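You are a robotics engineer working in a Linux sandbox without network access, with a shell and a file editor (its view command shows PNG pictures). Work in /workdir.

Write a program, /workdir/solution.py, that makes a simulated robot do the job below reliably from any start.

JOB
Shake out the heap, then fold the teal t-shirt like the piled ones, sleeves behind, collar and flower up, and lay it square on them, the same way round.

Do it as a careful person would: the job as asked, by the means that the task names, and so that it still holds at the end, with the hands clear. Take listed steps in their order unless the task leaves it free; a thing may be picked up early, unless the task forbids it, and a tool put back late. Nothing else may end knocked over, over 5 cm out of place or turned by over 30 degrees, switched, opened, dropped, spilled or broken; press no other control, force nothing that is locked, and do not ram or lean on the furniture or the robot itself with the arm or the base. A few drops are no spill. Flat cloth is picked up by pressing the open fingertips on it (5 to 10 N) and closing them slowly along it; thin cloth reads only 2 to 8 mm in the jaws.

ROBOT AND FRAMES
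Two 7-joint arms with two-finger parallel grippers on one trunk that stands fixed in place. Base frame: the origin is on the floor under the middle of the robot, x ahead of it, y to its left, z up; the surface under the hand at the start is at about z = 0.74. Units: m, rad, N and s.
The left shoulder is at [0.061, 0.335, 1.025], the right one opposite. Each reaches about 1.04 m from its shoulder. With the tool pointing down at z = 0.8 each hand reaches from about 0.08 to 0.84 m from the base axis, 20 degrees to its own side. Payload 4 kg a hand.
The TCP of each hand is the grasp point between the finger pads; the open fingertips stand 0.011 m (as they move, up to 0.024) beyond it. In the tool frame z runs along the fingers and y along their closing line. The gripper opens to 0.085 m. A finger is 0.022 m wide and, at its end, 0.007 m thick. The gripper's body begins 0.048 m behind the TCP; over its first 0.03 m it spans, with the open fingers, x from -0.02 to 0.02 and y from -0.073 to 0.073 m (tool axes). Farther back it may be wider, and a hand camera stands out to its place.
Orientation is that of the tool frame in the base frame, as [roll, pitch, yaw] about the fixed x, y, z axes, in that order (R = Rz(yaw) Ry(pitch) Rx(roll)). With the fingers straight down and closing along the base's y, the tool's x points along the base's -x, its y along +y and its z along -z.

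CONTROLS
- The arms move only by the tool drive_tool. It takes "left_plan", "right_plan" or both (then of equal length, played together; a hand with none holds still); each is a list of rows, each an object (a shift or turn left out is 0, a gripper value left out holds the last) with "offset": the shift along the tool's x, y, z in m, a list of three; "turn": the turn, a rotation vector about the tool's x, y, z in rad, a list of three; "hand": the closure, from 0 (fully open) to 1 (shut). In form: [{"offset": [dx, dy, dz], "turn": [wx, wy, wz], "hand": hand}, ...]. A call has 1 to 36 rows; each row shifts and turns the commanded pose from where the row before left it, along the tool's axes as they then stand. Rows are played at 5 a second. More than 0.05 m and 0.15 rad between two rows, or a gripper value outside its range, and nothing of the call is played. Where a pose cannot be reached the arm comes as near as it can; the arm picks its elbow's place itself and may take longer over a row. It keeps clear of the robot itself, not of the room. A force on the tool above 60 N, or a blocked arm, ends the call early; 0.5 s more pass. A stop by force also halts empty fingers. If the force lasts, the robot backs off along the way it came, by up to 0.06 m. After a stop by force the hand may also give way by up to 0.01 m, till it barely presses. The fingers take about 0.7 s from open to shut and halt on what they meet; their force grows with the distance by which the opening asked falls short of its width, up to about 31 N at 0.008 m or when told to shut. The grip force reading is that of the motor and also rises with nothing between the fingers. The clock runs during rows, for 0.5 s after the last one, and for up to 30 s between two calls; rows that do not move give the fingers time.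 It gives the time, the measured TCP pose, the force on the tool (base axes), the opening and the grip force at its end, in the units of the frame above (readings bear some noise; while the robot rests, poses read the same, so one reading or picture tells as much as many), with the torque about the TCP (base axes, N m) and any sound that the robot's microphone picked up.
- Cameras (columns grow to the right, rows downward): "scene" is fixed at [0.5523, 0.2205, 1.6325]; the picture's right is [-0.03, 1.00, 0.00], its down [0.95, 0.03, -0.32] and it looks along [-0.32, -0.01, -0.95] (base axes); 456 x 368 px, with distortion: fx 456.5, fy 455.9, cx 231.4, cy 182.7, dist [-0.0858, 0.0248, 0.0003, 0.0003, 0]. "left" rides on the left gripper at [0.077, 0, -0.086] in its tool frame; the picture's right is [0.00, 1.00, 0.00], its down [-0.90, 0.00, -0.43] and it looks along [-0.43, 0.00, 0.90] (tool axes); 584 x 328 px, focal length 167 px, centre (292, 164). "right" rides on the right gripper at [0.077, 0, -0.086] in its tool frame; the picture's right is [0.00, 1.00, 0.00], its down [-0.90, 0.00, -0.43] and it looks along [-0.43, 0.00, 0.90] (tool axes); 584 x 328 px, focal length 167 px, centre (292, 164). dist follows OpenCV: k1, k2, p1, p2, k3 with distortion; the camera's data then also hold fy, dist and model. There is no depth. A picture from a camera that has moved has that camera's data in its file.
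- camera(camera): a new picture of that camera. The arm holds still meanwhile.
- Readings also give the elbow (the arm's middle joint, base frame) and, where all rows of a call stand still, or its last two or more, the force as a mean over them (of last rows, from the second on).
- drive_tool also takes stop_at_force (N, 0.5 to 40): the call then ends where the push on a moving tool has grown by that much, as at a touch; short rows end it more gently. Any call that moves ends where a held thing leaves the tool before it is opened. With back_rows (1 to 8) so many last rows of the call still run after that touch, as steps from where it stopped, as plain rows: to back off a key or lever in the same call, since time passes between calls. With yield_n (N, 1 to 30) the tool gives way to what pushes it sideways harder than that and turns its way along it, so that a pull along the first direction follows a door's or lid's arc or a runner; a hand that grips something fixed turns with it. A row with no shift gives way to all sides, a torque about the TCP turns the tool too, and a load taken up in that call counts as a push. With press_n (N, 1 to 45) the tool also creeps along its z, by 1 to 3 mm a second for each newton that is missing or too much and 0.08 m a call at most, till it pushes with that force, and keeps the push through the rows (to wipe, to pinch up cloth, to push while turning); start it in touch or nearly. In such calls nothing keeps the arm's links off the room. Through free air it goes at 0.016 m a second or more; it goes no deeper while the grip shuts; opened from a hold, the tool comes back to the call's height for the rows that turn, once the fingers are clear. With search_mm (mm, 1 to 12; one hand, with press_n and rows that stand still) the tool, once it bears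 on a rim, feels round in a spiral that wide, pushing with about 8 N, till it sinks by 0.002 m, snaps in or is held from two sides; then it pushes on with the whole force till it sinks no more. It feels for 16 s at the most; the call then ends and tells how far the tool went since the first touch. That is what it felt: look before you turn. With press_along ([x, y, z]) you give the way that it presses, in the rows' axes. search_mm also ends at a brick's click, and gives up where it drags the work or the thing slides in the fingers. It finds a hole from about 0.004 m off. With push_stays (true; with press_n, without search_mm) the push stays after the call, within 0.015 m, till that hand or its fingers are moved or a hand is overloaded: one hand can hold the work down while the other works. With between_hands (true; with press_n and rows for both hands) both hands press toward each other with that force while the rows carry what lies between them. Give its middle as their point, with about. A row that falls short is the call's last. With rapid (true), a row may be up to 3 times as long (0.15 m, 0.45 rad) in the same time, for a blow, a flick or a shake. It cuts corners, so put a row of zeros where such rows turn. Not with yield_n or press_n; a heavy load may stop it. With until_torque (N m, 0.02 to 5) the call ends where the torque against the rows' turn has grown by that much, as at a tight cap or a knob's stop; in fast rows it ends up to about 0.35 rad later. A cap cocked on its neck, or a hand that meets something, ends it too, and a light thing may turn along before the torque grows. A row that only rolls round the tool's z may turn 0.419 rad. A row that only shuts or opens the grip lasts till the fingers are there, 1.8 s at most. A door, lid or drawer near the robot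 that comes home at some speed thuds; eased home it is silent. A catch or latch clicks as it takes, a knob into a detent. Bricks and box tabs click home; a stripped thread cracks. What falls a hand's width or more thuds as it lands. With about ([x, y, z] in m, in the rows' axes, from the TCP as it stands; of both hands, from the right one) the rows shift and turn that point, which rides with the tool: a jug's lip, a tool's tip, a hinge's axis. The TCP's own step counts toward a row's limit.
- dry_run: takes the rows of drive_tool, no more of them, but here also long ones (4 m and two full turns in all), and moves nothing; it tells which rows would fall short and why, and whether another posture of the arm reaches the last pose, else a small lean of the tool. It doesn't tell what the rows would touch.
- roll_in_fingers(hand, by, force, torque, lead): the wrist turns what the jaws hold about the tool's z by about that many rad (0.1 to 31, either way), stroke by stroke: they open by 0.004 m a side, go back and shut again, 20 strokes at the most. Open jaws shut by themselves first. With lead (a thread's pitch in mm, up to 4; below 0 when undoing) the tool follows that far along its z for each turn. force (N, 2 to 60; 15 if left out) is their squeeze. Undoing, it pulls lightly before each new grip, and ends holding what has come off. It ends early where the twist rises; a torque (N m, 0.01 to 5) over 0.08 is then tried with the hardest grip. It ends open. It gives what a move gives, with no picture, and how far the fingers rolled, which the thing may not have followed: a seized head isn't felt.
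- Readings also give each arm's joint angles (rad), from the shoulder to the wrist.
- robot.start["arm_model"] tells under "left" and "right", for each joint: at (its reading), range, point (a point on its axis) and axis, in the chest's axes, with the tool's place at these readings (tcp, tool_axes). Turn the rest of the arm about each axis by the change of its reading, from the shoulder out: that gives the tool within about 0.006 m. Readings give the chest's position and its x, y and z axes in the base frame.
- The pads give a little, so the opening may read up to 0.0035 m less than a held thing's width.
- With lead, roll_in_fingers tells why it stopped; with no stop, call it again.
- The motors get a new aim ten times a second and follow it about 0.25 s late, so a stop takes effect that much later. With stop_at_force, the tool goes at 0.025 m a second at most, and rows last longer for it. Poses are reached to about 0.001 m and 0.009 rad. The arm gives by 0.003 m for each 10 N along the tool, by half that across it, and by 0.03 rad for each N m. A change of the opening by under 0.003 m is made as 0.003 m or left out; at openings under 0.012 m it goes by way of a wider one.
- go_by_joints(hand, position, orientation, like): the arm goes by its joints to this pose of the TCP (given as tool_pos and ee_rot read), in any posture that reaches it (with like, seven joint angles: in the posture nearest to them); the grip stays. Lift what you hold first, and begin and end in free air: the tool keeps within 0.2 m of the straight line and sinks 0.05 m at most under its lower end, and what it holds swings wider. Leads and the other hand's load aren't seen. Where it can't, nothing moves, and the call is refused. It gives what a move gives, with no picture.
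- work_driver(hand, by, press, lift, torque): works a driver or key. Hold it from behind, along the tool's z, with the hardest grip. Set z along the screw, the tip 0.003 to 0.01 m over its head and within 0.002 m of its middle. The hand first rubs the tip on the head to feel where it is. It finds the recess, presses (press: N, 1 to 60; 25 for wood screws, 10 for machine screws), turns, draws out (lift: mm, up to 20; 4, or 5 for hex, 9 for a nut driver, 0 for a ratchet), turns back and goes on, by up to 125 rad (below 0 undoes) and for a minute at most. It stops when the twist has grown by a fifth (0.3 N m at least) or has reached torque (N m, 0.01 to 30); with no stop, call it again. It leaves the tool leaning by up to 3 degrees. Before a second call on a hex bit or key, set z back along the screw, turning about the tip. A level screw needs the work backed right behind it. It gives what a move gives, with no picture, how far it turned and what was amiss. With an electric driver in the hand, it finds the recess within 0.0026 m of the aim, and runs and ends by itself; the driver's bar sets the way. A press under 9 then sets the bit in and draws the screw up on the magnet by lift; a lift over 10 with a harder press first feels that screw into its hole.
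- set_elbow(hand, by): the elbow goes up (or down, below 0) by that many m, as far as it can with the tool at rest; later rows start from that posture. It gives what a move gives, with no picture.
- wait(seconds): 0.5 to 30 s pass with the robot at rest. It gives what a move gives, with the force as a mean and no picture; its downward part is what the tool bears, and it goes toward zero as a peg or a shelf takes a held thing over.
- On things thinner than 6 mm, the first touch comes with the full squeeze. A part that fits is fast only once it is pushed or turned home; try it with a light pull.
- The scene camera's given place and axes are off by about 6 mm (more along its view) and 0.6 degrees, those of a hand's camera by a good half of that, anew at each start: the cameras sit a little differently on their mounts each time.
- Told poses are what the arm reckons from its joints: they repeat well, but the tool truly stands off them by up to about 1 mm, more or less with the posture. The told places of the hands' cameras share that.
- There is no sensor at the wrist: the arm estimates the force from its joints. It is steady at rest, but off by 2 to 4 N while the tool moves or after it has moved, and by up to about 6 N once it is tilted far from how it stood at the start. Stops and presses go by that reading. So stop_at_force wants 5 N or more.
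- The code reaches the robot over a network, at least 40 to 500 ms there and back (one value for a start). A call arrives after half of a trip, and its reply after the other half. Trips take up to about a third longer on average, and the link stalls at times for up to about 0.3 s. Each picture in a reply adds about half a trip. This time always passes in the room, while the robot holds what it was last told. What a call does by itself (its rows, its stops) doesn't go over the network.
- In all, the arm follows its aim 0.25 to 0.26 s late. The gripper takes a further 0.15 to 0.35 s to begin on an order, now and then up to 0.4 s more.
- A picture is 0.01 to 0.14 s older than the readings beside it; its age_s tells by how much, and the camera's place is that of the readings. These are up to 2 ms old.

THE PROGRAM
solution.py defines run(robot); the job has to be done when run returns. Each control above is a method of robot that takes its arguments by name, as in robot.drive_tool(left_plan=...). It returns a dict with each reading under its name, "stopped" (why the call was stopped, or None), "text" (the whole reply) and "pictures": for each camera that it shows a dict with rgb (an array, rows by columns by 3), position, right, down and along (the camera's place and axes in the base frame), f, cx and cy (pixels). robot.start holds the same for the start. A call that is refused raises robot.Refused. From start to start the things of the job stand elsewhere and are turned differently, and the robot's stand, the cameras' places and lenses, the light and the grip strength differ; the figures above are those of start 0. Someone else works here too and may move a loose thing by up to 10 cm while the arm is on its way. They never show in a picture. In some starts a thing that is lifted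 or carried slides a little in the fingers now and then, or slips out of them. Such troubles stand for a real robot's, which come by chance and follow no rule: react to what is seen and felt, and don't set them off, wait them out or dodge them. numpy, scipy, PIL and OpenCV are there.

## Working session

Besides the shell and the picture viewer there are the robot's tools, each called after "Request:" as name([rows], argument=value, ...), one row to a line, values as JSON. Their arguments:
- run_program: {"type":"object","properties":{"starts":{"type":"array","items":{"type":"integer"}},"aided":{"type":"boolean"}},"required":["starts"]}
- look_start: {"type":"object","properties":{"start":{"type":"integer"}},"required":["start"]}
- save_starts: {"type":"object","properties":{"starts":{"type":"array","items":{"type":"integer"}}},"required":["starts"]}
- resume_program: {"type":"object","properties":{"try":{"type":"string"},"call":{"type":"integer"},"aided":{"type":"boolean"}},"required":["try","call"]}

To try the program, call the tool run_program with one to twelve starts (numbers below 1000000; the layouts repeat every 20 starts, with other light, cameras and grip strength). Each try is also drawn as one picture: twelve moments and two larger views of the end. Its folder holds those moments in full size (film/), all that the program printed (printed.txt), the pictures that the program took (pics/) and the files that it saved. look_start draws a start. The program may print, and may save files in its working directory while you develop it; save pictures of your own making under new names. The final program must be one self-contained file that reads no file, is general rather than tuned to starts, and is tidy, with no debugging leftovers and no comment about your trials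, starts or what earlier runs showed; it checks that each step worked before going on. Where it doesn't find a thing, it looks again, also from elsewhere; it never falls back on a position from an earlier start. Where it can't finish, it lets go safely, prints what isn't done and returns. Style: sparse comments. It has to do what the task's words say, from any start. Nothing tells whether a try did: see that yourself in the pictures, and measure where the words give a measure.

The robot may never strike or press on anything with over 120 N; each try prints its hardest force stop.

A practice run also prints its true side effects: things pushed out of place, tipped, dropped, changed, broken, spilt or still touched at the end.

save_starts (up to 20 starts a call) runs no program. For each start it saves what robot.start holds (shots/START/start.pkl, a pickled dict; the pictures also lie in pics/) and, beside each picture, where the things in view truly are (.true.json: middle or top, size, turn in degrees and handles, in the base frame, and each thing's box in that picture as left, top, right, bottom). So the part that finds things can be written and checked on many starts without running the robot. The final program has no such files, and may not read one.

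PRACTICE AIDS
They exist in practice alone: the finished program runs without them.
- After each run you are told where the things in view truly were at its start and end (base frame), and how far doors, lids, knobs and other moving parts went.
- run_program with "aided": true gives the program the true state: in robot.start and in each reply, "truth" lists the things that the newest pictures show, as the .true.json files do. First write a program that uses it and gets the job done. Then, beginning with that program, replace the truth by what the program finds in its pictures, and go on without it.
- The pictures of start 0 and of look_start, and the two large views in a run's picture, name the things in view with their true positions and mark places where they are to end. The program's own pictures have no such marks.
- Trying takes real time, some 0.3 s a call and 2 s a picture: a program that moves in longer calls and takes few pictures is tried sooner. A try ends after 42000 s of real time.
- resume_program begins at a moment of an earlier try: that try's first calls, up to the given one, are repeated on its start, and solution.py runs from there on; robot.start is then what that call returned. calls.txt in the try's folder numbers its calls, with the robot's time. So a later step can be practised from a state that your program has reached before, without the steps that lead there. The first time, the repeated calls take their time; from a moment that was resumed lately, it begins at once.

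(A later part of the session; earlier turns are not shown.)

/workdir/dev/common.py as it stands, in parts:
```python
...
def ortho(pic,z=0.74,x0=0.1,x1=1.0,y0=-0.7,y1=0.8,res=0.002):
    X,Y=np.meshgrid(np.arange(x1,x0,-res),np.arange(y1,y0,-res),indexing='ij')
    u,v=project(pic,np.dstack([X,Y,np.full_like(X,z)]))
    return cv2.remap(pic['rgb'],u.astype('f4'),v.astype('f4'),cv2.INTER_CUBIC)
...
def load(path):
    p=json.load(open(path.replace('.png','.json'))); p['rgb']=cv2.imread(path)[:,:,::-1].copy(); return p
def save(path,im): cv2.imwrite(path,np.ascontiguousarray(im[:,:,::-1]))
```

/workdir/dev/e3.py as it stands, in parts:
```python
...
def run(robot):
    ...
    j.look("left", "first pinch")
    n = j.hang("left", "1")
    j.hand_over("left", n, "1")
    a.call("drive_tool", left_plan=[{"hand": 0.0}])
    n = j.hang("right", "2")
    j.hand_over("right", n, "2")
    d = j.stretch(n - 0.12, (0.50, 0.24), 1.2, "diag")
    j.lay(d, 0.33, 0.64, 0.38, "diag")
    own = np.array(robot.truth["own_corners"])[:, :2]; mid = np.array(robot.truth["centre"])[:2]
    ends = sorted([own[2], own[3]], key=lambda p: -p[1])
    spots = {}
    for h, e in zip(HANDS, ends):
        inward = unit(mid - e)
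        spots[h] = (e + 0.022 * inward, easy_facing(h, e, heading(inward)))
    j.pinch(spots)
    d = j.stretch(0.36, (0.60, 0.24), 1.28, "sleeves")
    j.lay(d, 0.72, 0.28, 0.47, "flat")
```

Request:
run_program(starts=[0,1,2,3,7,9], aided=true)

```text
start 0: the program crashed; ended at 59 s after 22 calls; force stops 0; side effects: fair tee is still touched; picture: runs/005_start0/film.png
truly, at the start (base frame, m): teal t-shirt middle [0.435, 0.339, 0.775], its own corners (two of the hem, then the upper outer ends) [[0.442, 0.383, 0.741], [0.462, 0.333, 0.742], [0.445, 0.223, 0.741], [0.377, 0.379, 0.741]], the middle of its top edge [0.434, 0.309, 0.797], 18% lying open; folded teal t-shirt middle [0.442, -0.136, 0.78], turned -109.0 degrees; folded teal t-shirt middle [0.436, -0.142, 0.759], turned -111.0 degrees; pile board middle [0.439, -0.14, 0.744], turned -110.0 degrees
truly, at the end (base frame, m): teal t-shirt middle [0.669, 0.137, 0.901], its own corners (two of the hem, then the upper outer ends) [[0.648, 0.103, 1.108], [0.617, 0.12, 0.941], [0.675, 0.215, 0.742], [0.616, 0.058, 0.833]], the middle of its top edge [0.65, 0.129, 0.744], 9% lying open
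truly, parts that move: stock room door turns from 0 (shut) to 100 (open) degrees: 92 at the start, 92 to 92 on the way, 92 at the end
Traceback (most recent call last):
  File "solution.py", line 351, in run
    j.hand_over("right", n, "2")
    ~~~~~~~~~~~^^^^^^^^^^^^^^^^^
  File "solution.py", line 292, in hand_over
    b = self.cloth(o, tip + 0.1 * way, tag + " laid")
  File "solution.py", line 250, in cloth
    return min(found, key=lambda b: np.linalg.norm(MAP_XY[b] - near, axis=1).min())
ValueError: min() iterable argument is empty

start 1: the program crashed; ended at 62 s after 22 calls; force stops 0; side effects: fair tee is still touched; picture: runs/005_start1/film.png
truly, at the start (base frame, m): teal t-shirt middle [0.435, 0.313, 0.775], its own corners (two of the hem, then the upper outer ends) [[0.428, 0.269, 0.741], [0.408, 0.319, 0.742], [0.426, 0.428, 0.741], [0.493, 0.273, 0.741]], the middle of its top edge [0.436, 0.342, 0.797], 18% lying open; folded teal t-shirt middle [0.42, -0.247, 0.78], turned -99.0 degrees; folded teal t-shirt middle [0.417, -0.26, 0.759], turned -102.0 degrees; pile board middle [0.418, -0.252, 0.744], turned -101.0 degrees
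truly, at the end (base frame, m): teal t-shirt middle [0.679, 0.135, 0.918], its own corners (two of the hem, then the upper outer ends) [[0.657, 0.114, 0.997], [0.7, 0.094, 0.789], [0.657, 0.237, 0.741], [0.63, 0.101, 1.039]], the middle of its top edge [0.62, 0.15, 0.89], 12% lying open
truly, parts that move: stock room door turns from 0 (shut) to 100 (open) degrees: 92 at the start, 92 to 92 on the way, 92 at the end
Traceback (most recent call last):
  File "solution.py", line 351, in run
    j.hand_over("right", n, "2")
    ~~~~~~~~~~~^^^^^^^^^^^^^^^^^
  File "solution.py", line 292, in hand_over
    b = self.cloth(o, tip + 0.1 * way, tag + " laid")
  File "solution.py", line 250, in cloth
    return min(found, key=lambda b: np.linalg.norm(MAP_XY[b] - near, axis=1).min())
ValueError: min() iterable argument is empty

start 2: the program crashed; ended at 57 s after 22 calls; force stops 0; side effects: fair tee is still touched; picture: runs/005_start2/film.png
truly, at the start (base frame, m): teal t-shirt middle [0.435, 0.313, 0.775], its own corners (two of the hem, then the upper outer ends) [[0.428, 0.269, 0.741], [0.408, 0.319, 0.742], [0.426, 0.428, 0.741], [0.493, 0.273, 0.741]], the middle of its top edge [0.436, 0.342, 0.797], 18% lying open; folded teal t-shirt middle [0.445, -0.301, 0.78], turned -86.0 degrees
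truly, at the end (base frame, m): teal t-shirt middle [0.673, 0.142, 0.888], its own corners (two of the hem, then the upper outer ends) [[0.677, 0.099, 1.023], [0.655, 0.111, 0.753], [0.63, 0.249, 0.742], [0.637, 0.098, 1.013]], the middle of its top edge [0.626, 0.183, 0.849], 14% lying open
truly, parts that move: stock room door turns from 0 (shut) to 100 (open) degrees: 92 at the start, 92 to 92 on the way, 92 at the end
Traceback (most recent call last):
  File "solution.py", line 351, in run
    j.hand_over("right", n, "2")
    ~~~~~~~~~~~^^^^^^^^^^^^^^^^^
  File "solution.py", line 292, in hand_over
    b = self.cloth(o, tip + 0.1 * way, tag + " laid")
  File "solution.py", line 250, in cloth
    return min(found, key=lambda b: np.linalg.norm(MAP_XY[b] - near, axis=1).min())
ValueError: min() iterable argument is empty

start 3: the program ran to its end; ended at 140 s after 49 calls; force stops 0; side effects: none; picture: runs/005_start3/film.png
truly, at the start (base frame, m): teal t-shirt middle [0.438, 0.335, 0.772], its own corners (two of the hem, then the upper outer ends) [[0.359, 0.331, 0.741], [0.431, 0.34, 0.741], [0.487, 0.237, 0.741], [0.383, 0.412, 0.741]], the middle of its top edge [0.522, 0.313, 0.745], 20% lying open; folded teal t-shirt middle [0.42, -0.251, 0.78], turned -93.0 degrees; folded teal t-shirt middle [0.418, -0.263, 0.759], turned -96.0 degrees; pile board middle [0.418, -0.256, 0.744], turned -95.0 degrees
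truly, at the end (base frame, m): teal t-shirt middle [0.359, 0.306, 0.748], its own corners (two of the hem, then the upper outer ends) [[0.534, 0.19, 0.742], [0.54, 0.501, 0.746], [0.278, 0.509, 0.742], [0.267, 0.069, 0.77]], the middle of its top edge [0.325, 0.261, 0.742], 67% lying open; folded teal t-shirt middle [0.42, -0.251, 0.78], turned -93.0 degrees
truly, parts that move: stock room door turns from 0 (shut) to 100 (open) degrees: 92 at the start, 92 to 92 on the way, 92 at the end

start 7: the program ran to its end; ended at 124 s after 49 calls; force stops 0; side effects: none; picture: runs/005_start7/film.png
truly, at the start (base frame, m): teal t-shirt middle [0.432, 0.317, 0.772], its own corners (two of the hem, then the upper outer ends) [[0.511, 0.321, 0.741], [0.439, 0.312, 0.741], [0.383, 0.415, 0.741], [0.487, 0.24, 0.741]], the middle of its top edge [0.348, 0.339, 0.745], 20% lying open; folded teal t-shirt middle [0.422, -0.227, 0.78], turned -88.0 degrees; folded teal t-shirt middle [0.422, -0.235, 0.759], turned -91.0 degrees; pile board middle [0.421, -0.232, 0.744], turned -89.0 degrees
truly, at the end (base frame, m): teal t-shirt middle [0.366, 0.304, 0.747], its own corners (two of the hem, then the upper outer ends) [[0.551, 0.159, 0.753], [0.53, 0.435, 0.741], [0.258, 0.54, 0.75], [0.268, 0.057, 0.741]], the middle of its top edge [0.339, 0.298, 0.742], 65% lying open; folded teal t-shirt middle [0.422, -0.227, 0.78], turned -88.0 degrees; folded teal t-shirt middle [0.422, -0.235, 0.759], turned -91.0 degrees
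truly, parts that move: stock room door turns from 0 (shut) to 100 (open) degrees: 92 at the start, 92 to 92 on the way, 92 at the end

start 9: the program crashed; ended at 63 s after 22 calls; force stops 0; side effects: fair tee is still touched; picture: runs/005_start9/film.png
truly, at the start (base frame, m): teal t-shirt middle [0.438, 0.335, 0.772], its own corners (two of the hem, then the upper outer ends) [[0.359, 0.331, 0.741], [0.431, 0.34, 0.741], [0.487, 0.237, 0.741], [0.383, 0.412, 0.741]], the middle of its top edge [0.522, 0.313, 0.745], 20% lying open
truly, at the end (base frame, m): teal t-shirt middle [0.644, 0.179, 0.826], its own corners (two of the hem, then the upper outer ends) [[0.616, 0.256, 0.779], [0.507, 0.183, 0.743], [0.592, 0.249, 0.741], [0.647, 0.098, 1.033]], the middle of its top edge [0.701, 0.093, 0.822], 20% lying open
truly, parts that move: stock room door turns from 0 (shut) to 100 (open) degrees: 92 at the start, 92 to 92 on the way, 92 at the end
Traceback (most recent call last):
  File "solution.py", line 351, in run
    j.hand_over("right", n, "2")
    ~~~~~~~~~~~^^^^^^^^^^^^^^^^^
  File "solution.py", line 292, in hand_over
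    b = self.cloth(o, tip + 0.1 * way, tag + " laid")
  File "solution.py", line 250, in cloth
    return min(found, key=lambda b: np.linalg.norm(MAP_XY[b] - near, axis=1).min())
ValueError: min() iterable argument is empty
```

```bash
cd /workdir; cut -c1-230 runs/005_start7/log.txt; cat > dev/sheet.py <<'E'
import sys, glob, cv2, numpy as np, json, os
# sheet.py out cols scale files...
out, cols, sc = sys.argv[1], int(sys.argv[2]), float(sys.argv[3]); ims=[]
for f in sys.argv[4:]:
    im=cv2.imread(f); c=np.zeros((328,584,3),'u1')
    if im.shape[0]!=328: im=cv2.resize(im,(int(im.shape[1]*328/im.shape[0]),328),interpolation=cv2.INTER_AREA)
    c[:,:im.shape[1]]=im[:,:584]; c=cv2.resize(c,None,fx=sc,fy=sc,interpolation=cv2.INTER_AREA)
    try: tag=json.load(open(f.replace('.png','.json'))).get('tag','')
    except Exception: tag=''
    cv2.putText(c,f.split('start')[-1][:-4]+' '+tag,(2,12),0,0.42,(0,255,255),1); ims.append(c)
while len(ims)%cols: ims.append(np.zeros_like(ims[0]))
cv2.imwrite(out,np.vstack([np.hstack(ims[i:i+cols]) for i in range(0,len(ims),cols)]))
E
python3 dev/sheet.py /tmp/a.png 4 0.8 runs/005_start7/c0*.png
```

```text
1 t=8.6 rt=18 go_by_joints hand=left
      l p=[0.38, 0.33, 1.1] F=[-0.1, -0.1, 0.0] w=0.0852 g=0.1 q=[0.2, -0.1, 0.2, 1.8, 0.0, 1.2, -0.0] e=[0.01, 0.34, 1.44]
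2 t=11.5 rt=25 drive_tool right_plan=8 rapid=True
      r p=[0.45, -0.2, 1.051] F=[-1.4, 0.1, 1.6] w=0.0852 g=0.1 q=[1.5, 0.4, 1.6, 1.8, -0.5, 1.3, 0.3] e=[0.09, -0.15, 1.4]
3 t=None rt=27 camera left heap own=[[0.511, 0.321, 0.741], [0.439, 0.312, 0.741], [0.383, 0.415, 0.741], [0.487, 0.24, 0.741]] neck=[0.348, 0.339, 0.745] open=0.2 top=0.851
# tip [0.38999998569488525, 0.4320000112056732] [-0.032, -0.999]
4 t=14.2 rt=46 drive_tool left_plan=9 rapid=True
      l p=[0.389, 0.41, 0.769] F=[-0.4, 0.2, 0.0] w=0.0603 g=0.0 q=[-0.1, 0.6, 0.3, 2.2, -0.4, 0.4, -0.9] e=[0.3, 0.35, 1.37]
5 t=19.4 rt=221 drive_tool left_plan=10 press_n=7
      l p=[0.39, 0.411, 0.766] F=[2.2, 0.4, 6.4] w=0.0048 g=43.7 q=[-0.1, 0.6, 0.2, 2.2, -0.4, 0.4, -0.9] e=[0.3, 0.35, 1.37]
6 t=None rt=227 camera left first pinch own=[[0.511, 0.323, 0.741], [0.435, 0.323, 0.741], [0.391, 0.409, 0.754], [0.487, 0.24, 0.741]] neck=[0.346, 0.339, 0.745] open=0.19 top=0.844
7 t=23.8 rt=326 drive_tool left_plan=13 right_plan=13 rapid=True
      l p=[0.619, 0.057, 1.395] F=[1.1, -5.2, -3.1] w=0.0045 g=43.8 q=[0.5, 0.1, 0.0, 1.3, -0.0, 0.6, 0.0] e=[0.09, 0.32, 1.44]
      r p=[0.501, -0.25, 0.96] F=[-2.3, 0.9, 1.0] w=0.0852 g=0.2 q=[0.4, 0.6, 1.0, 1.7, -1.0, 1.6, 0.9] e=[0.3, -0.23, 1.36]
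8 t=None rt=331 camera right 1 before shake own=[[0.68, 0.078, 0.911], [0.685, 0.105, 1.069], [0.629, 0.052, 1.39], [0.555, 0.099, 0.927]] neck=[0.625, -0.008, 1.148] open=0.1 top=1.404
9 t=27.1 rt=405 drive_tool left_plan=7 rapid=True
      l p=[0.618, 0.061, 1.404] F=[-1.7, -5.9, -1.0] w=0.0045 g=43.1 q=[0.5, 0.1, 0.1, 1.2, -0.0, 0.7, 0.0] e=[0.09, 0.32, 1.44]
10 t=None rt=411 camera right 1 hanging own=[[0.65, 0.067, 0.906], [0.651, 0.123, 1.067], [0.631, 0.055, 1.393], [0.532, 0.067, 0.928]] neck=[0.626, -0.007, 1.151] open=0.11 top=1.407
# length 0.488
11 t=31.0 rt=507 drive_tool left_plan=14 right_plan=14 rapid=True
      l p=[0.69, 0.386, 1.012] F=[-0.1, -0.4, -0.8] w=0.0045 g=43.8 q=[0.1, 0.8, 0.4, 0.9, -0.3, 1.5, 0.7] e=[0.35, 0.32, 1.33]
      r p=[0.411, 0.099, 0.959] F=[-1.5, 0.2, -0.8] w=0.0852 g=0.0 q=[1.4, 0.6, 0.8, 1.6, -0.5, 1.0, 0.4] e=[0.11, -0.1, 1.38]
12 t=None rt=512 camera right 1 laid own=[[0.509, 0.149, 0.742], [0.637, 0.345, 0.742], [0.69, 0.386, 0.997], [0.412, 0.238, 0.746]] neck=[0.647, 0.294, 0.795] open=0.29 top=1.008
# tip [0.4090000092983246, 0.23999999463558197] [0.878, 0.479]
13 t=33.2 rt=567 drive_tool right_plan=5 rapid=True
      r p=[0.429, 0.251, 0.77] F=[1.5, -0.9, 0.2] w=0.0603 g=0.0 q=[1.2, 1.2, 0.7, 0.7, -0.7, 1.3, -0.2] e=[0.2, 0.04, 1.16]
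14 t=42.5 rt=854 drive_tool right_plan=10 press_n=7
      r p=[0.429, 0.253, 0.766] F=[-1.5, 1.6, 6.7] w=0.0045 g=10.5 q=[1.2, 1.2, 0.7, 0.7, -0.7, 1.3, -0.2] e=[0.2, 0.04, 1.16]
15 t=None rt=868 camera right 1 pinched own=[[0.509, 0.149, 0.742], [0.637, 0.345, 0.742], [0.69, 0.387, 0.998], [0.413, 0.243, 0.757]] neck=[0.641, 0.289, 0.798] open=0.27 top=1.009
16 t=45.3 rt=1062 drive_tool left_plan=1
      l p=[0.69, 0.386, 1.011] F=[-0.3, -0.6, -0.9] w=0.0852 g=0.1 q=[0.1, 0.8, 0.4, 0.9, -0.3, 1.5, 0.7] e=[0.35, 0.32, 1.32]
17 t=49.0 rt=1335 drive_tool right_plan=11 left_plan=11 rapid=True
      l p=[0.5, 0.369, 0.96] F=[-0.6, -1.7, -2.6] w=0.0852 g=0.0 q=[-0.2, 0.6, 0.4, 1.6, -0.7, 1.4, 0.8] e=[0.28, 0.38, 1.38]
      r p=[0.621, 0.066, 1.395] F=[-2.8, 1.0, -1.3] w=0.0045 g=10.9 q=[1.2, 0.3, 1.0, 1.1, -0.6, 0.7, 0.3] e=[0.11, -0.21, 1.42]
18 t=None rt=1349 camera left 2 before shake own=[[0.68, 0.136, 1.093], [0.646, 0.061, 0.932], [0.731, 0.131, 0.977], [0.623, 0.066, 1.375]] neck=[0.649, 0.034, 1.195] open=0.12 top=1.413
19 t=56.3 rt=1855 drive_tool right_plan=7 rapid=True
      r p=[0.62, 0.06, 1.4] F=[-2.1, 0.6, -0.6] w=0.0045 g=10.9 q=[1.2, 0.3, 0.9, 1.1, -0.5, 0.7, 0.3] e=[0.11, -0.22, 1.43]
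20 t=None rt=1869 camera left 2 hanging own=[[0.694, 0.122, 1.095], [0.687, 0.025, 0.939], [0.763, 0.102, 0.986], [0.622, 0.059, 1.379]] neck=[0.651, 0.024, 1.2] open=0.13 top=1.417
# length 0.424
21 t=60.9 rt=2195 drive_tool right_plan=15 left_plan=15 rapid=True
      l p=[0.371, 0.391, 0.959] F=[0.5, -1.0, -1.5] w=0.0852 g=0.1 q=[-0.0, -0.0, 0.2, 2.2, -0.0, 0.7, 1.0] e=[0.05, 0.34, 1.44]
      r p=[0.651, 0.104, 0.939] F=[0.0, -0.5, 0.3] w=0.0045 g=10.8 q=[0.8, 1.0, 0.7, 0.7, -0.6, 1.4, 0.2] e=[0.31, -0.07, 1.24]
22 t=None rt=2205 camera left 2 laid own=[[0.535, 0.324, 0.75], [0.395, 0.302, 0.741], [0.491, 0.391, 0.748], [0.639, 0.094, 0.926]] neck=[0.557, 0.16, 0.744] open=0.36 top=0.936
# tip [0.3790000081062317, 0.31200000643730164] [0.849, -0.529]
23 t=63.0 rt=2344 drive_tool left_plan=5 rapid=True
      l p=[0.398, 0.301, 0.77] F=[0.2, -1.2, -1.0] w=0.06 g=0.1 q=[0.1, 0.6, 0.1, 2.2, -0.1, 0.3, 0.6] e=[0.29, 0.3, 1.38]
24 t=71.6 rt=3014 drive_tool left_plan=10 press_n=7
      l p=[0.4, 0.301, 0.767] F=[1.5, 1.0, 7.8] w=0.0063 g=22.9 q=[0.1, 0.6, 0.1, 2.2, -0.1, 0.3, 0.6] e=[0.29, 0.3, 1.37]
25 t=None rt=3028 camera left 2 pinched own=[[0.529, 0.322, 0.751], [0.394, 0.304, 0.741], [0.484, 0.386, 0.745], [0.639, 0.094, 0.926]] neck=[0.558, 0.16, 0.743] open=0.34 top=0.936
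26 t=74.7 rt=3206 drive_tool left_plan=7 right_plan=7 rapid=True
      l p=[0.5, 0.393, 1.195] F=[0.5, -2.5, -1.0] w=0.006 g=21.3 q=[-0.0, -0.1, 0.1, 1.7, 0.0, 1.0, 1.7] e=[0.01, 0.33, 1.44]
      r p=[0.5, 0.087, 1.198] F=[-1.7, 1.1, 0.7] w=0.0045 g=10.4 q=[1.2, 0.3, 0.6, 1.2, -0.3, 1.1, 1.0] e=[0.11, -0.22, 1.43]
27 t=79.7 rt=3478 drive_tool left_plan=36 right_plan=36 stop_at_force=5 STOP stopped in row 22 (right hand): the force on the tool changed by as much as was asked; the || stopped in row 22 (right hand): the force on the tool chang
      l p=[0.501, 0.49, 1.197] F=[1.9, -6.8, -1.9] w=0.006 g=21.7 q=[-0.1, -0.1, 0.2, 1.6, 0.0, 1.0, 1.9] e=[0.04, 0.33, 1.44]
      r p=[0.499, -0.009, 1.198] F=[-0.4, 2.9, 0.3] w=0.0045 g=10.5 q=[1.2, 0.1, 0.6, 1.4, -0.1, 1.0, 1.0] e=[0.09, -0.28, 1.44]
# stretched 0.498
28 t=82.5 rt=3626 drive_tool left_plan=5 right_plan=5 rapid=True
      l p=[0.5, 0.48, 1.199] F=[1.4, -4.7, -1.0] w=0.006 g=21.5 q=[-0.1, -0.1, 0.2, 1.6, 0.0, 1.0, 1.9] e=[0.03, 0.33, 1.45]
      r p=[0.5, -0.0, 1.2] F=[0.7, 1.0, 0.0] w=0.0045 g=11.0 q=[1.2, 0.1, 0.6, 1.4, -0.1, 1.0, 1.0] e=[0.09, -0.27, 1.44]
29 t=None rt=3632 camera scene diag held own=[[0.563, 0.325, 1.085], [0.513, 0.493, 1.177], [0.671, 0.366, 0.973], [0.508, -0.014, 1.188]] neck=[0.573, 0.139, 1.009] open=0.34 top=1.204
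30 t=None rt=3641 camera left diag held own=[[0.552, 0.325, 1.079], [0.512, 0.493, 1.178], [0.561, 0.376, 0.918], [0.508, -0.014, 1.189]] neck=[0.542, 0.139, 1.001] open=0.18 top=1.204
31 t=86.7 rt=3830 drive_tool left_plan=14 right_plan=14 rapid=True
      l p=[0.641, 0.53, 0.774] F=[-0.4, -2.9, -0.2] w=0.0051 g=43.5 q=[-0.2, 1.0, 0.2, 1.2, -0.2, 1.0, 2.0] e=[0.4, 0.41, 1.25]
      r p=[0.642, 0.052, 0.774] F=[-0.3, 1.4, 2.7] w=0.0045 g=10.3 q=[0.7, 1.2, 0.4, 0.7, -0.4, 1.3, 1.1] e=[0.37, -0.08, 1.16]
32 t=88.9 rt=3918 drive_tool left_plan=1 right_plan=1
      l p=[0.641, 0.532, 0.775] F=[0.0, -0.5, -1.0] w=0.0516 g=0.0 q=[-0.2, 1.0, 0.2, 1.2, -0.2, 1.0, 2.1] e=[0.4, 0.41, 1.25]
      r p=[0.642, 0.051, 0.774] F=[-1.3, -1.0, 0.6] w=0.0513 g=0.1 q=[0.7, 1.2, 0.4, 0.7, -0.4, 1.3, 1.1] e=[0.37, -0.08, 1.16]
33 t=92.3 rt=3933 drive_tool left_plan=9 right_plan=9 rapid=True
      l p=[0.45, 0.359, 1.121] F=[1.2, -1.8, -1.1] w=0.0852 g=0.0 q=[0.3, -0.1, 0.4, 1.8, 0.1, 1.1, 0.0] e=[0.02, 0.35, 1.44]
      r p=[0.45, 0.019, 1.12] F=[0.6, 1.5, -0.8] w=0.0852 g=0.1 q=[1.6, 0.4, 1.3, 1.5, -0.6, 1.2, -0.3] e=[0.06, -0.16, 1.41]
34 t=None rt=3934 camera right diag down own=[[0.596, 0.353, 0.742], [0.632, 0.507, 0.752], [0.442, 0.423, 0.747], [0.662, 0.03, 0.747]] neck=[0.541, 0.191, 0.748] open=0.48 top=0.776
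35 t=None rt=3936 camera scene diag down own=[[0.596, 0.353, 0.742], [0.632, 0.507, 0.752], [0.442, 0.423, 0.747], [0.662, 0.03, 0.747]] neck=[0.541, 0.191, 0.748] open=0.48 top=0.776
36 t=None rt=3937 camera left diag down own=[[0.596, 0.353, 0.742], [0.632, 0.507, 0.752], [0.442, 0.423, 0.747], [0.662, 0.03, 0.747]] neck=[0.541, 0.191, 0.748] open=0.48 top=0.776
37 t=95.8 rt=3952 drive_tool left_plan=10 right_plan=10 rapid=True
      l p=[0.457, 0.408, 0.768] F=[0.6, 1.4, -0.2] w=0.0603 g=0.0 q=[-0.0, 0.7, 0.2, 2.0, -0.3, 0.5, 1.2] e=[0.32, 0.34, 1.35]
      r p=[0.656, 0.05, 0.769] F=[0.0, 1.1, 0.6] w=0.0603 g=0.1 q=[0.5, 1.2, -0.3, 0.6, 0.3, 1.2, 1.2] e=[0.41, -0.15, 1.17]
38 t=105.3 rt=4334 drive_tool left_plan=10 right_plan=10 press_n=7
      l p=[0.46, 0.408, 0.766] F=[1.2, -0.7, 6.9] w=0.0039 g=15.1 q=[-0.0, 0.7, 0.2, 2.0, -0.3, 0.5, 1.2] e=[0.32, 0.34, 1.35]
      r p=[0.656, 0.052, 0.764] F=[-4.0, -1.1, 6.8] w=0.0039 g=43.6 q=[0.5, 1.2, -0.3, 0.6, 0.3, 1.2, 1.1] e=[0.41, -0.15, 1.16]
39 t=107.7 rt=4490 drive_tool left_plan=8 right_plan=8 rapid=True
      l p=[0.601, 0.42, 1.275] F=[0.9, -3.1, -0.9] w=0.0039 g=15.4 q=[-0.0, 0.0, 0.2, 1.4, -0.0, 0.9, 1.7] e=[0.06, 0.33, 1.45]
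      r p=[0.601, 0.057, 1.274] F=[-1.7, 1.2, -0.9] w=0.0039 g=43.9 q=[0.4, 0.3, -0.4, 1.1, 0.2, 0.9, 0.8] e=[0.19, -0.28, 1.42]
40 t=111.1 rt=4718 drive_tool left_plan=30 right_plan=30 stop_at_force=5 STOP stopped in row 14 (left hand): the force on the tool changed by as much as was asked; the  || stopped in row 14 (left hand): the force on the tool chang
      l p=[0.6, 0.477, 1.277] F=[1.6, -6.8, -2.1] w=0.0039 g=14.7 q=[-0.1, 0.0, 0.2, 1.4, -0.0, 0.9, 1.9] e=[0.08, 0.34, 1.45]
      r p=[0.6, 0.002, 1.275] F=[-1.5, 4.1, -0.2] w=0.0039 g=43.9 q=[0.3, 0.2, -0.4, 1.2, 0.2, 0.9, 0.9] e=[0.16, -0.31, 1.43]
# stretched 0.475
41 t=113.3 rt=4852 drive_tool left_plan=5 right_plan=5 rapid=True
      l p=[0.598, 0.468, 1.282] F=[1.5, -4.0, 0.1] w=0.0039 g=14.9 q=[-0.1, 0.0, 0.2, 1.4, 0.0, 0.9, 1.8] e=[0.07, 0.34, 1.45]
      r p=[0.599, 0.012, 1.284] F=[-3.3, 1.7, 1.7] w=0.0039 g=43.9 q=[0.3, 0.3, -0.3, 1.1, 0.2, 0.9, 0.9] e=[0.16, -0.3, 1.43]
42 t=None rt=4862 camera scene sleeves held own=[[0.59, 0.109, 1.008], [0.559, 0.375, 0.983], [0.602, 0.493, 1.28], [0.615, -0.002, 1.261]] neck=[0.611, 0.246, 1.197] open=0.15 top=1.287
43 t=None rt=4875 camera left sleeves held own=[[0.68, 0.108, 1.017], [0.674, 0.378, 0.98], [0.601, 0.494, 1.282], [0.615, -0.002, 1.262]] neck=[0.62, 0.247, 1.2] open=0.18 top=1.288
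44 t=118.0 rt=5026 drive_tool left_plan=17 right_plan=17 rapid=True
      l p=[0.279, 0.517, 0.771] F=[0.6, 0.1, -0.3] w=0.0039 g=14.8 q=[-0.6, 0.5, 0.1, 2.4, -0.2, 0.2, 2.5] e=[0.23, 0.46, 1.39]
      r p=[0.28, 0.062, 0.77] F=[0.3, 1.6, 0.3] w=0.0039 g=43.7 q=[0.9, 0.7, -0.2, 1.8, 0.3, 0.6, 0.3] e=[0.24, -0.11, 1.34]
45 t=120.0 rt=5079 drive_tool left_plan=1 right_plan=1
      l p=[0.279, 0.517, 0.771] F=[0.0, 0.3, -0.7] w=0.0513 g=0.1 q=[-0.6, 0.5, 0.1, 2.4, -0.2, 0.3, 2.5] e=[0.23, 0.46, 1.39]
      r p=[0.28, 0.061, 0.77] F=[-0.7, 1.6, 0.6] w=0.0513 g=0.0 q=[0.9, 0.7, -0.2, 1.8, 0.3, 0.6, 0.3] e=[0.24, -0.11, 1.34]
46 t=123.6 rt=5094 drive_tool left_plan=9 right_plan=9 rapid=True
      l p=[0.451, 0.359, 1.119] F=[1.2, -2.1, -2.5] w=0.0852 g=0.0 q=[-0.6, -0.1, -0.5, 1.8, -0.1, 1.1, 0.1] e=[0.02, 0.31, 1.44]
      r p=[0.45, 0.021, 1.12] F=[0.3, -0.2, -0.8] w=0.0852 g=0.0 q=[0.8, 0.2, 0.0, 1.4, -0.0, 1.1, -0.7] e=[0.13, -0.27, 1.44]
47 t=None rt=5095 camera right flat down own=[[0.551, 0.159, 0.753], [0.53, 0.435, 0.741], [0.258, 0.54, 0.75], [0.268, 0.057, 0.741]] neck=[0.339, 0.298, 0.742] open=0.65 top=0.769
48 t=None rt=5097 camera scene flat down own=[[0.551, 0.159, 0.753], [0.53, 0.435, 0.741], [0.258, 0.54, 0.75], [0.268, 0.057, 0.741]] neck=[0.339, 0.298, 0.742] open=0.65 top=0.769
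49 t=None rt=5098 camera left flat down own=[[0.551, 0.159, 0.753], [0.53, 0.435, 0.741], [0.258, 0.54, 0.75], [0.268, 0.057, 0.741]] neck=[0.339, 0.298, 0.742] open=0.65 top=0.769
```

View /tmp/a.png

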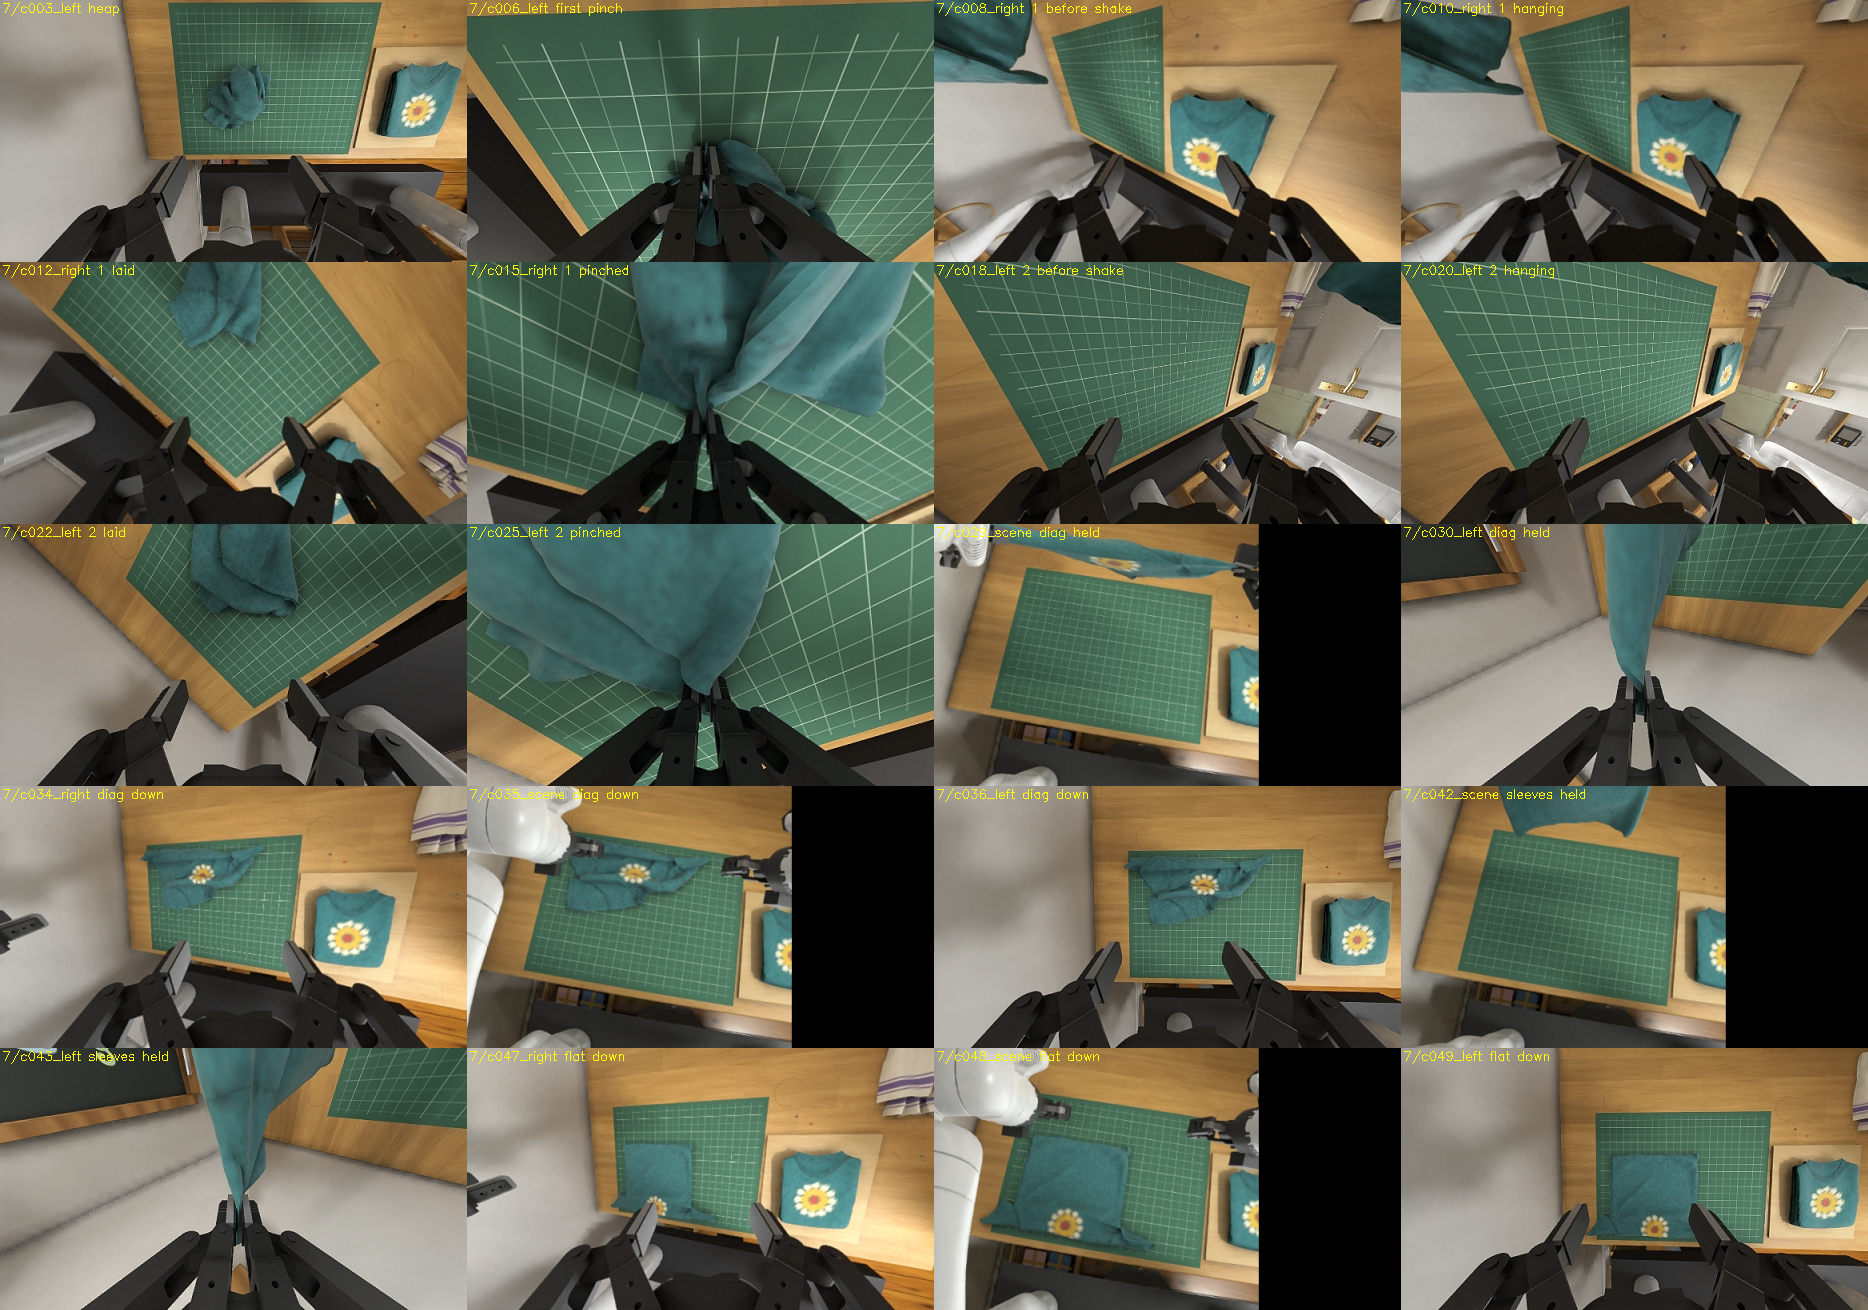

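```bash
cd /workdir; cat > dev/om.py <<'E'
import sys; sys.path.insert(0,'/workdir/dev')
from common import *
# om.py out cols res files... : top-down views with true corners
out,cols,res=sys.argv[1],int(sys.argv[2]),float(sys.argv[3]); ims=[]
import os
B=dict(zip(('x0','x1','y0','y1'),eval(os.environ.get('BOX','(0.2,0.8,-0.02,0.64)'))),res=res)
for f in sys.argv[4:]:
    p=load(f); im=ortho(p,float(os.environ.get('Z',0.745)),**B)
    im=np.clip(im*(150/max(60,np.percentile(im[...,1],70))),0,255).astype('u1')
    for x in np.arange(0.1,1,0.1):
        r=int((B['x1']-x)/res); cv2.putText(im,f'-{x:.1f}',(0,r+3),0,0.35,(255,255,0))
    for y in np.arange(-0.5,0.7,0.1):
        c=int((B['y1']-y)/res); cv2.putText(im,f'|{y:.1f}',(c-1,im.shape[0]-3),0,0.35,(255,255,0))
    for t in p.get('truth') or []:
        if t['name']=='teal t-shirt':
            for n,q in zip('HHSSN',t['own_corners']+[t['neck']]):
                c=(int((B['y1']-q[1])/res),int((B['x1']-q[0])/res)); cv2.circle(im,c,2,(255,0,0),-1); cv2.putText(im,n,(c[0]+3,c[1]),0,0.4,(255,0,0))
    cv2.putText(im,f.split('start')[-1][:-4]+' '+p.get('tag',''),(2,12),0,0.42,(255,255,255),1); ims.append(im)
while len(ims)%cols: ims.append(np.zeros_like(ims[0]))
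save(out,np.vstack([np.hstack(ims[i:i+cols]) for i in range(0,len(ims),cols)]))
E
python3 dev/om.py /tmp/a.png 3 0.00115 runs/005_start7/c036_left.png runs/005_start7/c048_scene.png runs/005_start7/c022_left.png runs/005_start3/c036_left.png runs/005_start3/c049_left.png runs/005_start3/c022_left.png
for s in 0 1 2 3 9; do echo start $s; grep -E "hanging|length|press_n|^      . .*w=0.00" runs/005_start$s/log.txt | grep -E "hanging|length|press" | cut -c1-215; done
python3 dev/sheet.py /tmp/b.png 5 0.6 $(for s in 0 1 2 3 9; do ls runs/005_start$s/c0{06,10,12,15,20}*.png; done)
```

```text
start 0
5 t=19.8 rt=211 drive_tool left_plan=10 press_n=7
10 t=None rt=501 camera right 1 hanging own=[[0.603, 0.003, 0.993], [0.544, 0.009, 1.174], [0.632, 0.053, 1.379], [0.61, 0.05, 1.027]] neck=[0.684, 0.013, 1.268] open=0.11 top=1.432
# length 0.412
14 t=42.2 rt=926 drive_tool right_plan=10 press_n=7
20 t=None rt=1893 camera left 2 hanging own=[[0.628, 0.066, 1.384], [0.594, 0.075, 1.236], [0.756, 0.142, 0.995], [0.599, 0.035, 1.121]] neck=[0.681, 0.075, 1.031] open=0.1 top=1.42
# length 0.588
start 1
5 t=23.7 rt=329 drive_tool left_plan=10 press_n=7
10 t=None rt=490 camera right 1 hanging own=[[0.606, 0.093, 0.904], [0.642, 0.021, 1.061], [0.646, 0.05, 1.403], [0.541, 0.07, 0.954]] neck=[0.629, 0.107, 1.186] open=0.09 top=1.416
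# length 0.436
14 t=46.4 rt=1203 drive_tool right_plan=10 press_n=7
20 t=None rt=2254 camera left 2 hanging own=[[0.65, 0.09, 1.355], [0.672, 0.053, 1.154], [0.692, 0.151, 1.036], [0.62, 0.068, 1.367]] neck=[0.589, 0.119, 1.26] open=0.11 top=1.43
# length 0.532
start 2
5 t=22.8 rt=320 drive_tool left_plan=10 press_n=7
10 t=None rt=490 camera right 1 hanging own=[[0.602, 0.078, 0.908], [0.621, 0.002, 1.069], [0.645, 0.048, 1.408], [0.538, 0.072, 0.96]] neck=[0.628, 0.106, 1.191] open=0.1 top=1.421
# length 0.444
14 t=40.5 rt=779 drive_tool right_plan=10 press_n=7
20 t=None rt=1800 camera left 2 hanging own=[[0.652, 0.056, 1.4], [0.679, 0.076, 1.14], [0.802, 0.118, 1.044], [0.63, 0.069, 1.366]] neck=[0.637, 0.136, 1.226] open=0.14 top=1.43
# length 0.516
start 3
5 t=33.6 rt=461 drive_tool left_plan=10 press_n=7
10 t=None rt=651 camera right 1 hanging own=[[0.597, 0.106, 0.899], [0.569, 0.064, 1.057], [0.637, 0.052, 1.388], [0.709, 0.054, 0.92]] neck=[0.595, 0.006, 1.148] open=0.1 top=1.407
# length 0.476
14 t=53.3 rt=1113 drive_tool right_plan=10 press_n=7
20 t=None rt=2232 camera left 2 hanging own=[[0.635, 0.02, 1.111], [0.605, 0.102, 0.952], [0.656, 0.078, 0.982], [0.624, 0.059, 1.382]] neck=[0.704, 0.03, 1.214] open=0.11 top=1.421
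# length 0.444
24 t=80.5 rt=2972 drive_tool left_plan=10 press_n=7
38 t=115.7 rt=4341 drive_tool left_plan=10 right_plan=10 press_n=7
start 9
5 t=20.5 rt=236 drive_tool left_plan=10 press_n=7
10 t=None rt=407 camera right 1 hanging own=[[0.641, 0.034, 0.911], [0.672, 0.089, 1.072], [0.635, 0.053, 1.398], [0.568, 0.047, 0.928]] neck=[0.678, 0.021, 1.157] open=0.1 top=1.415
# length 0.492
14 t=45.2 rt=799 drive_tool right_plan=10 press_n=7
20 t=None rt=1726 camera left 2 hanging own=[[0.636, 0.135, 1.09], [0.715, 0.047, 0.936], [0.743, 0.1, 0.987], [0.627, 0.063, 1.383]] neck=[0.656, 0.019, 1.209] open=0.13 top=1.419
# length 0.52
```

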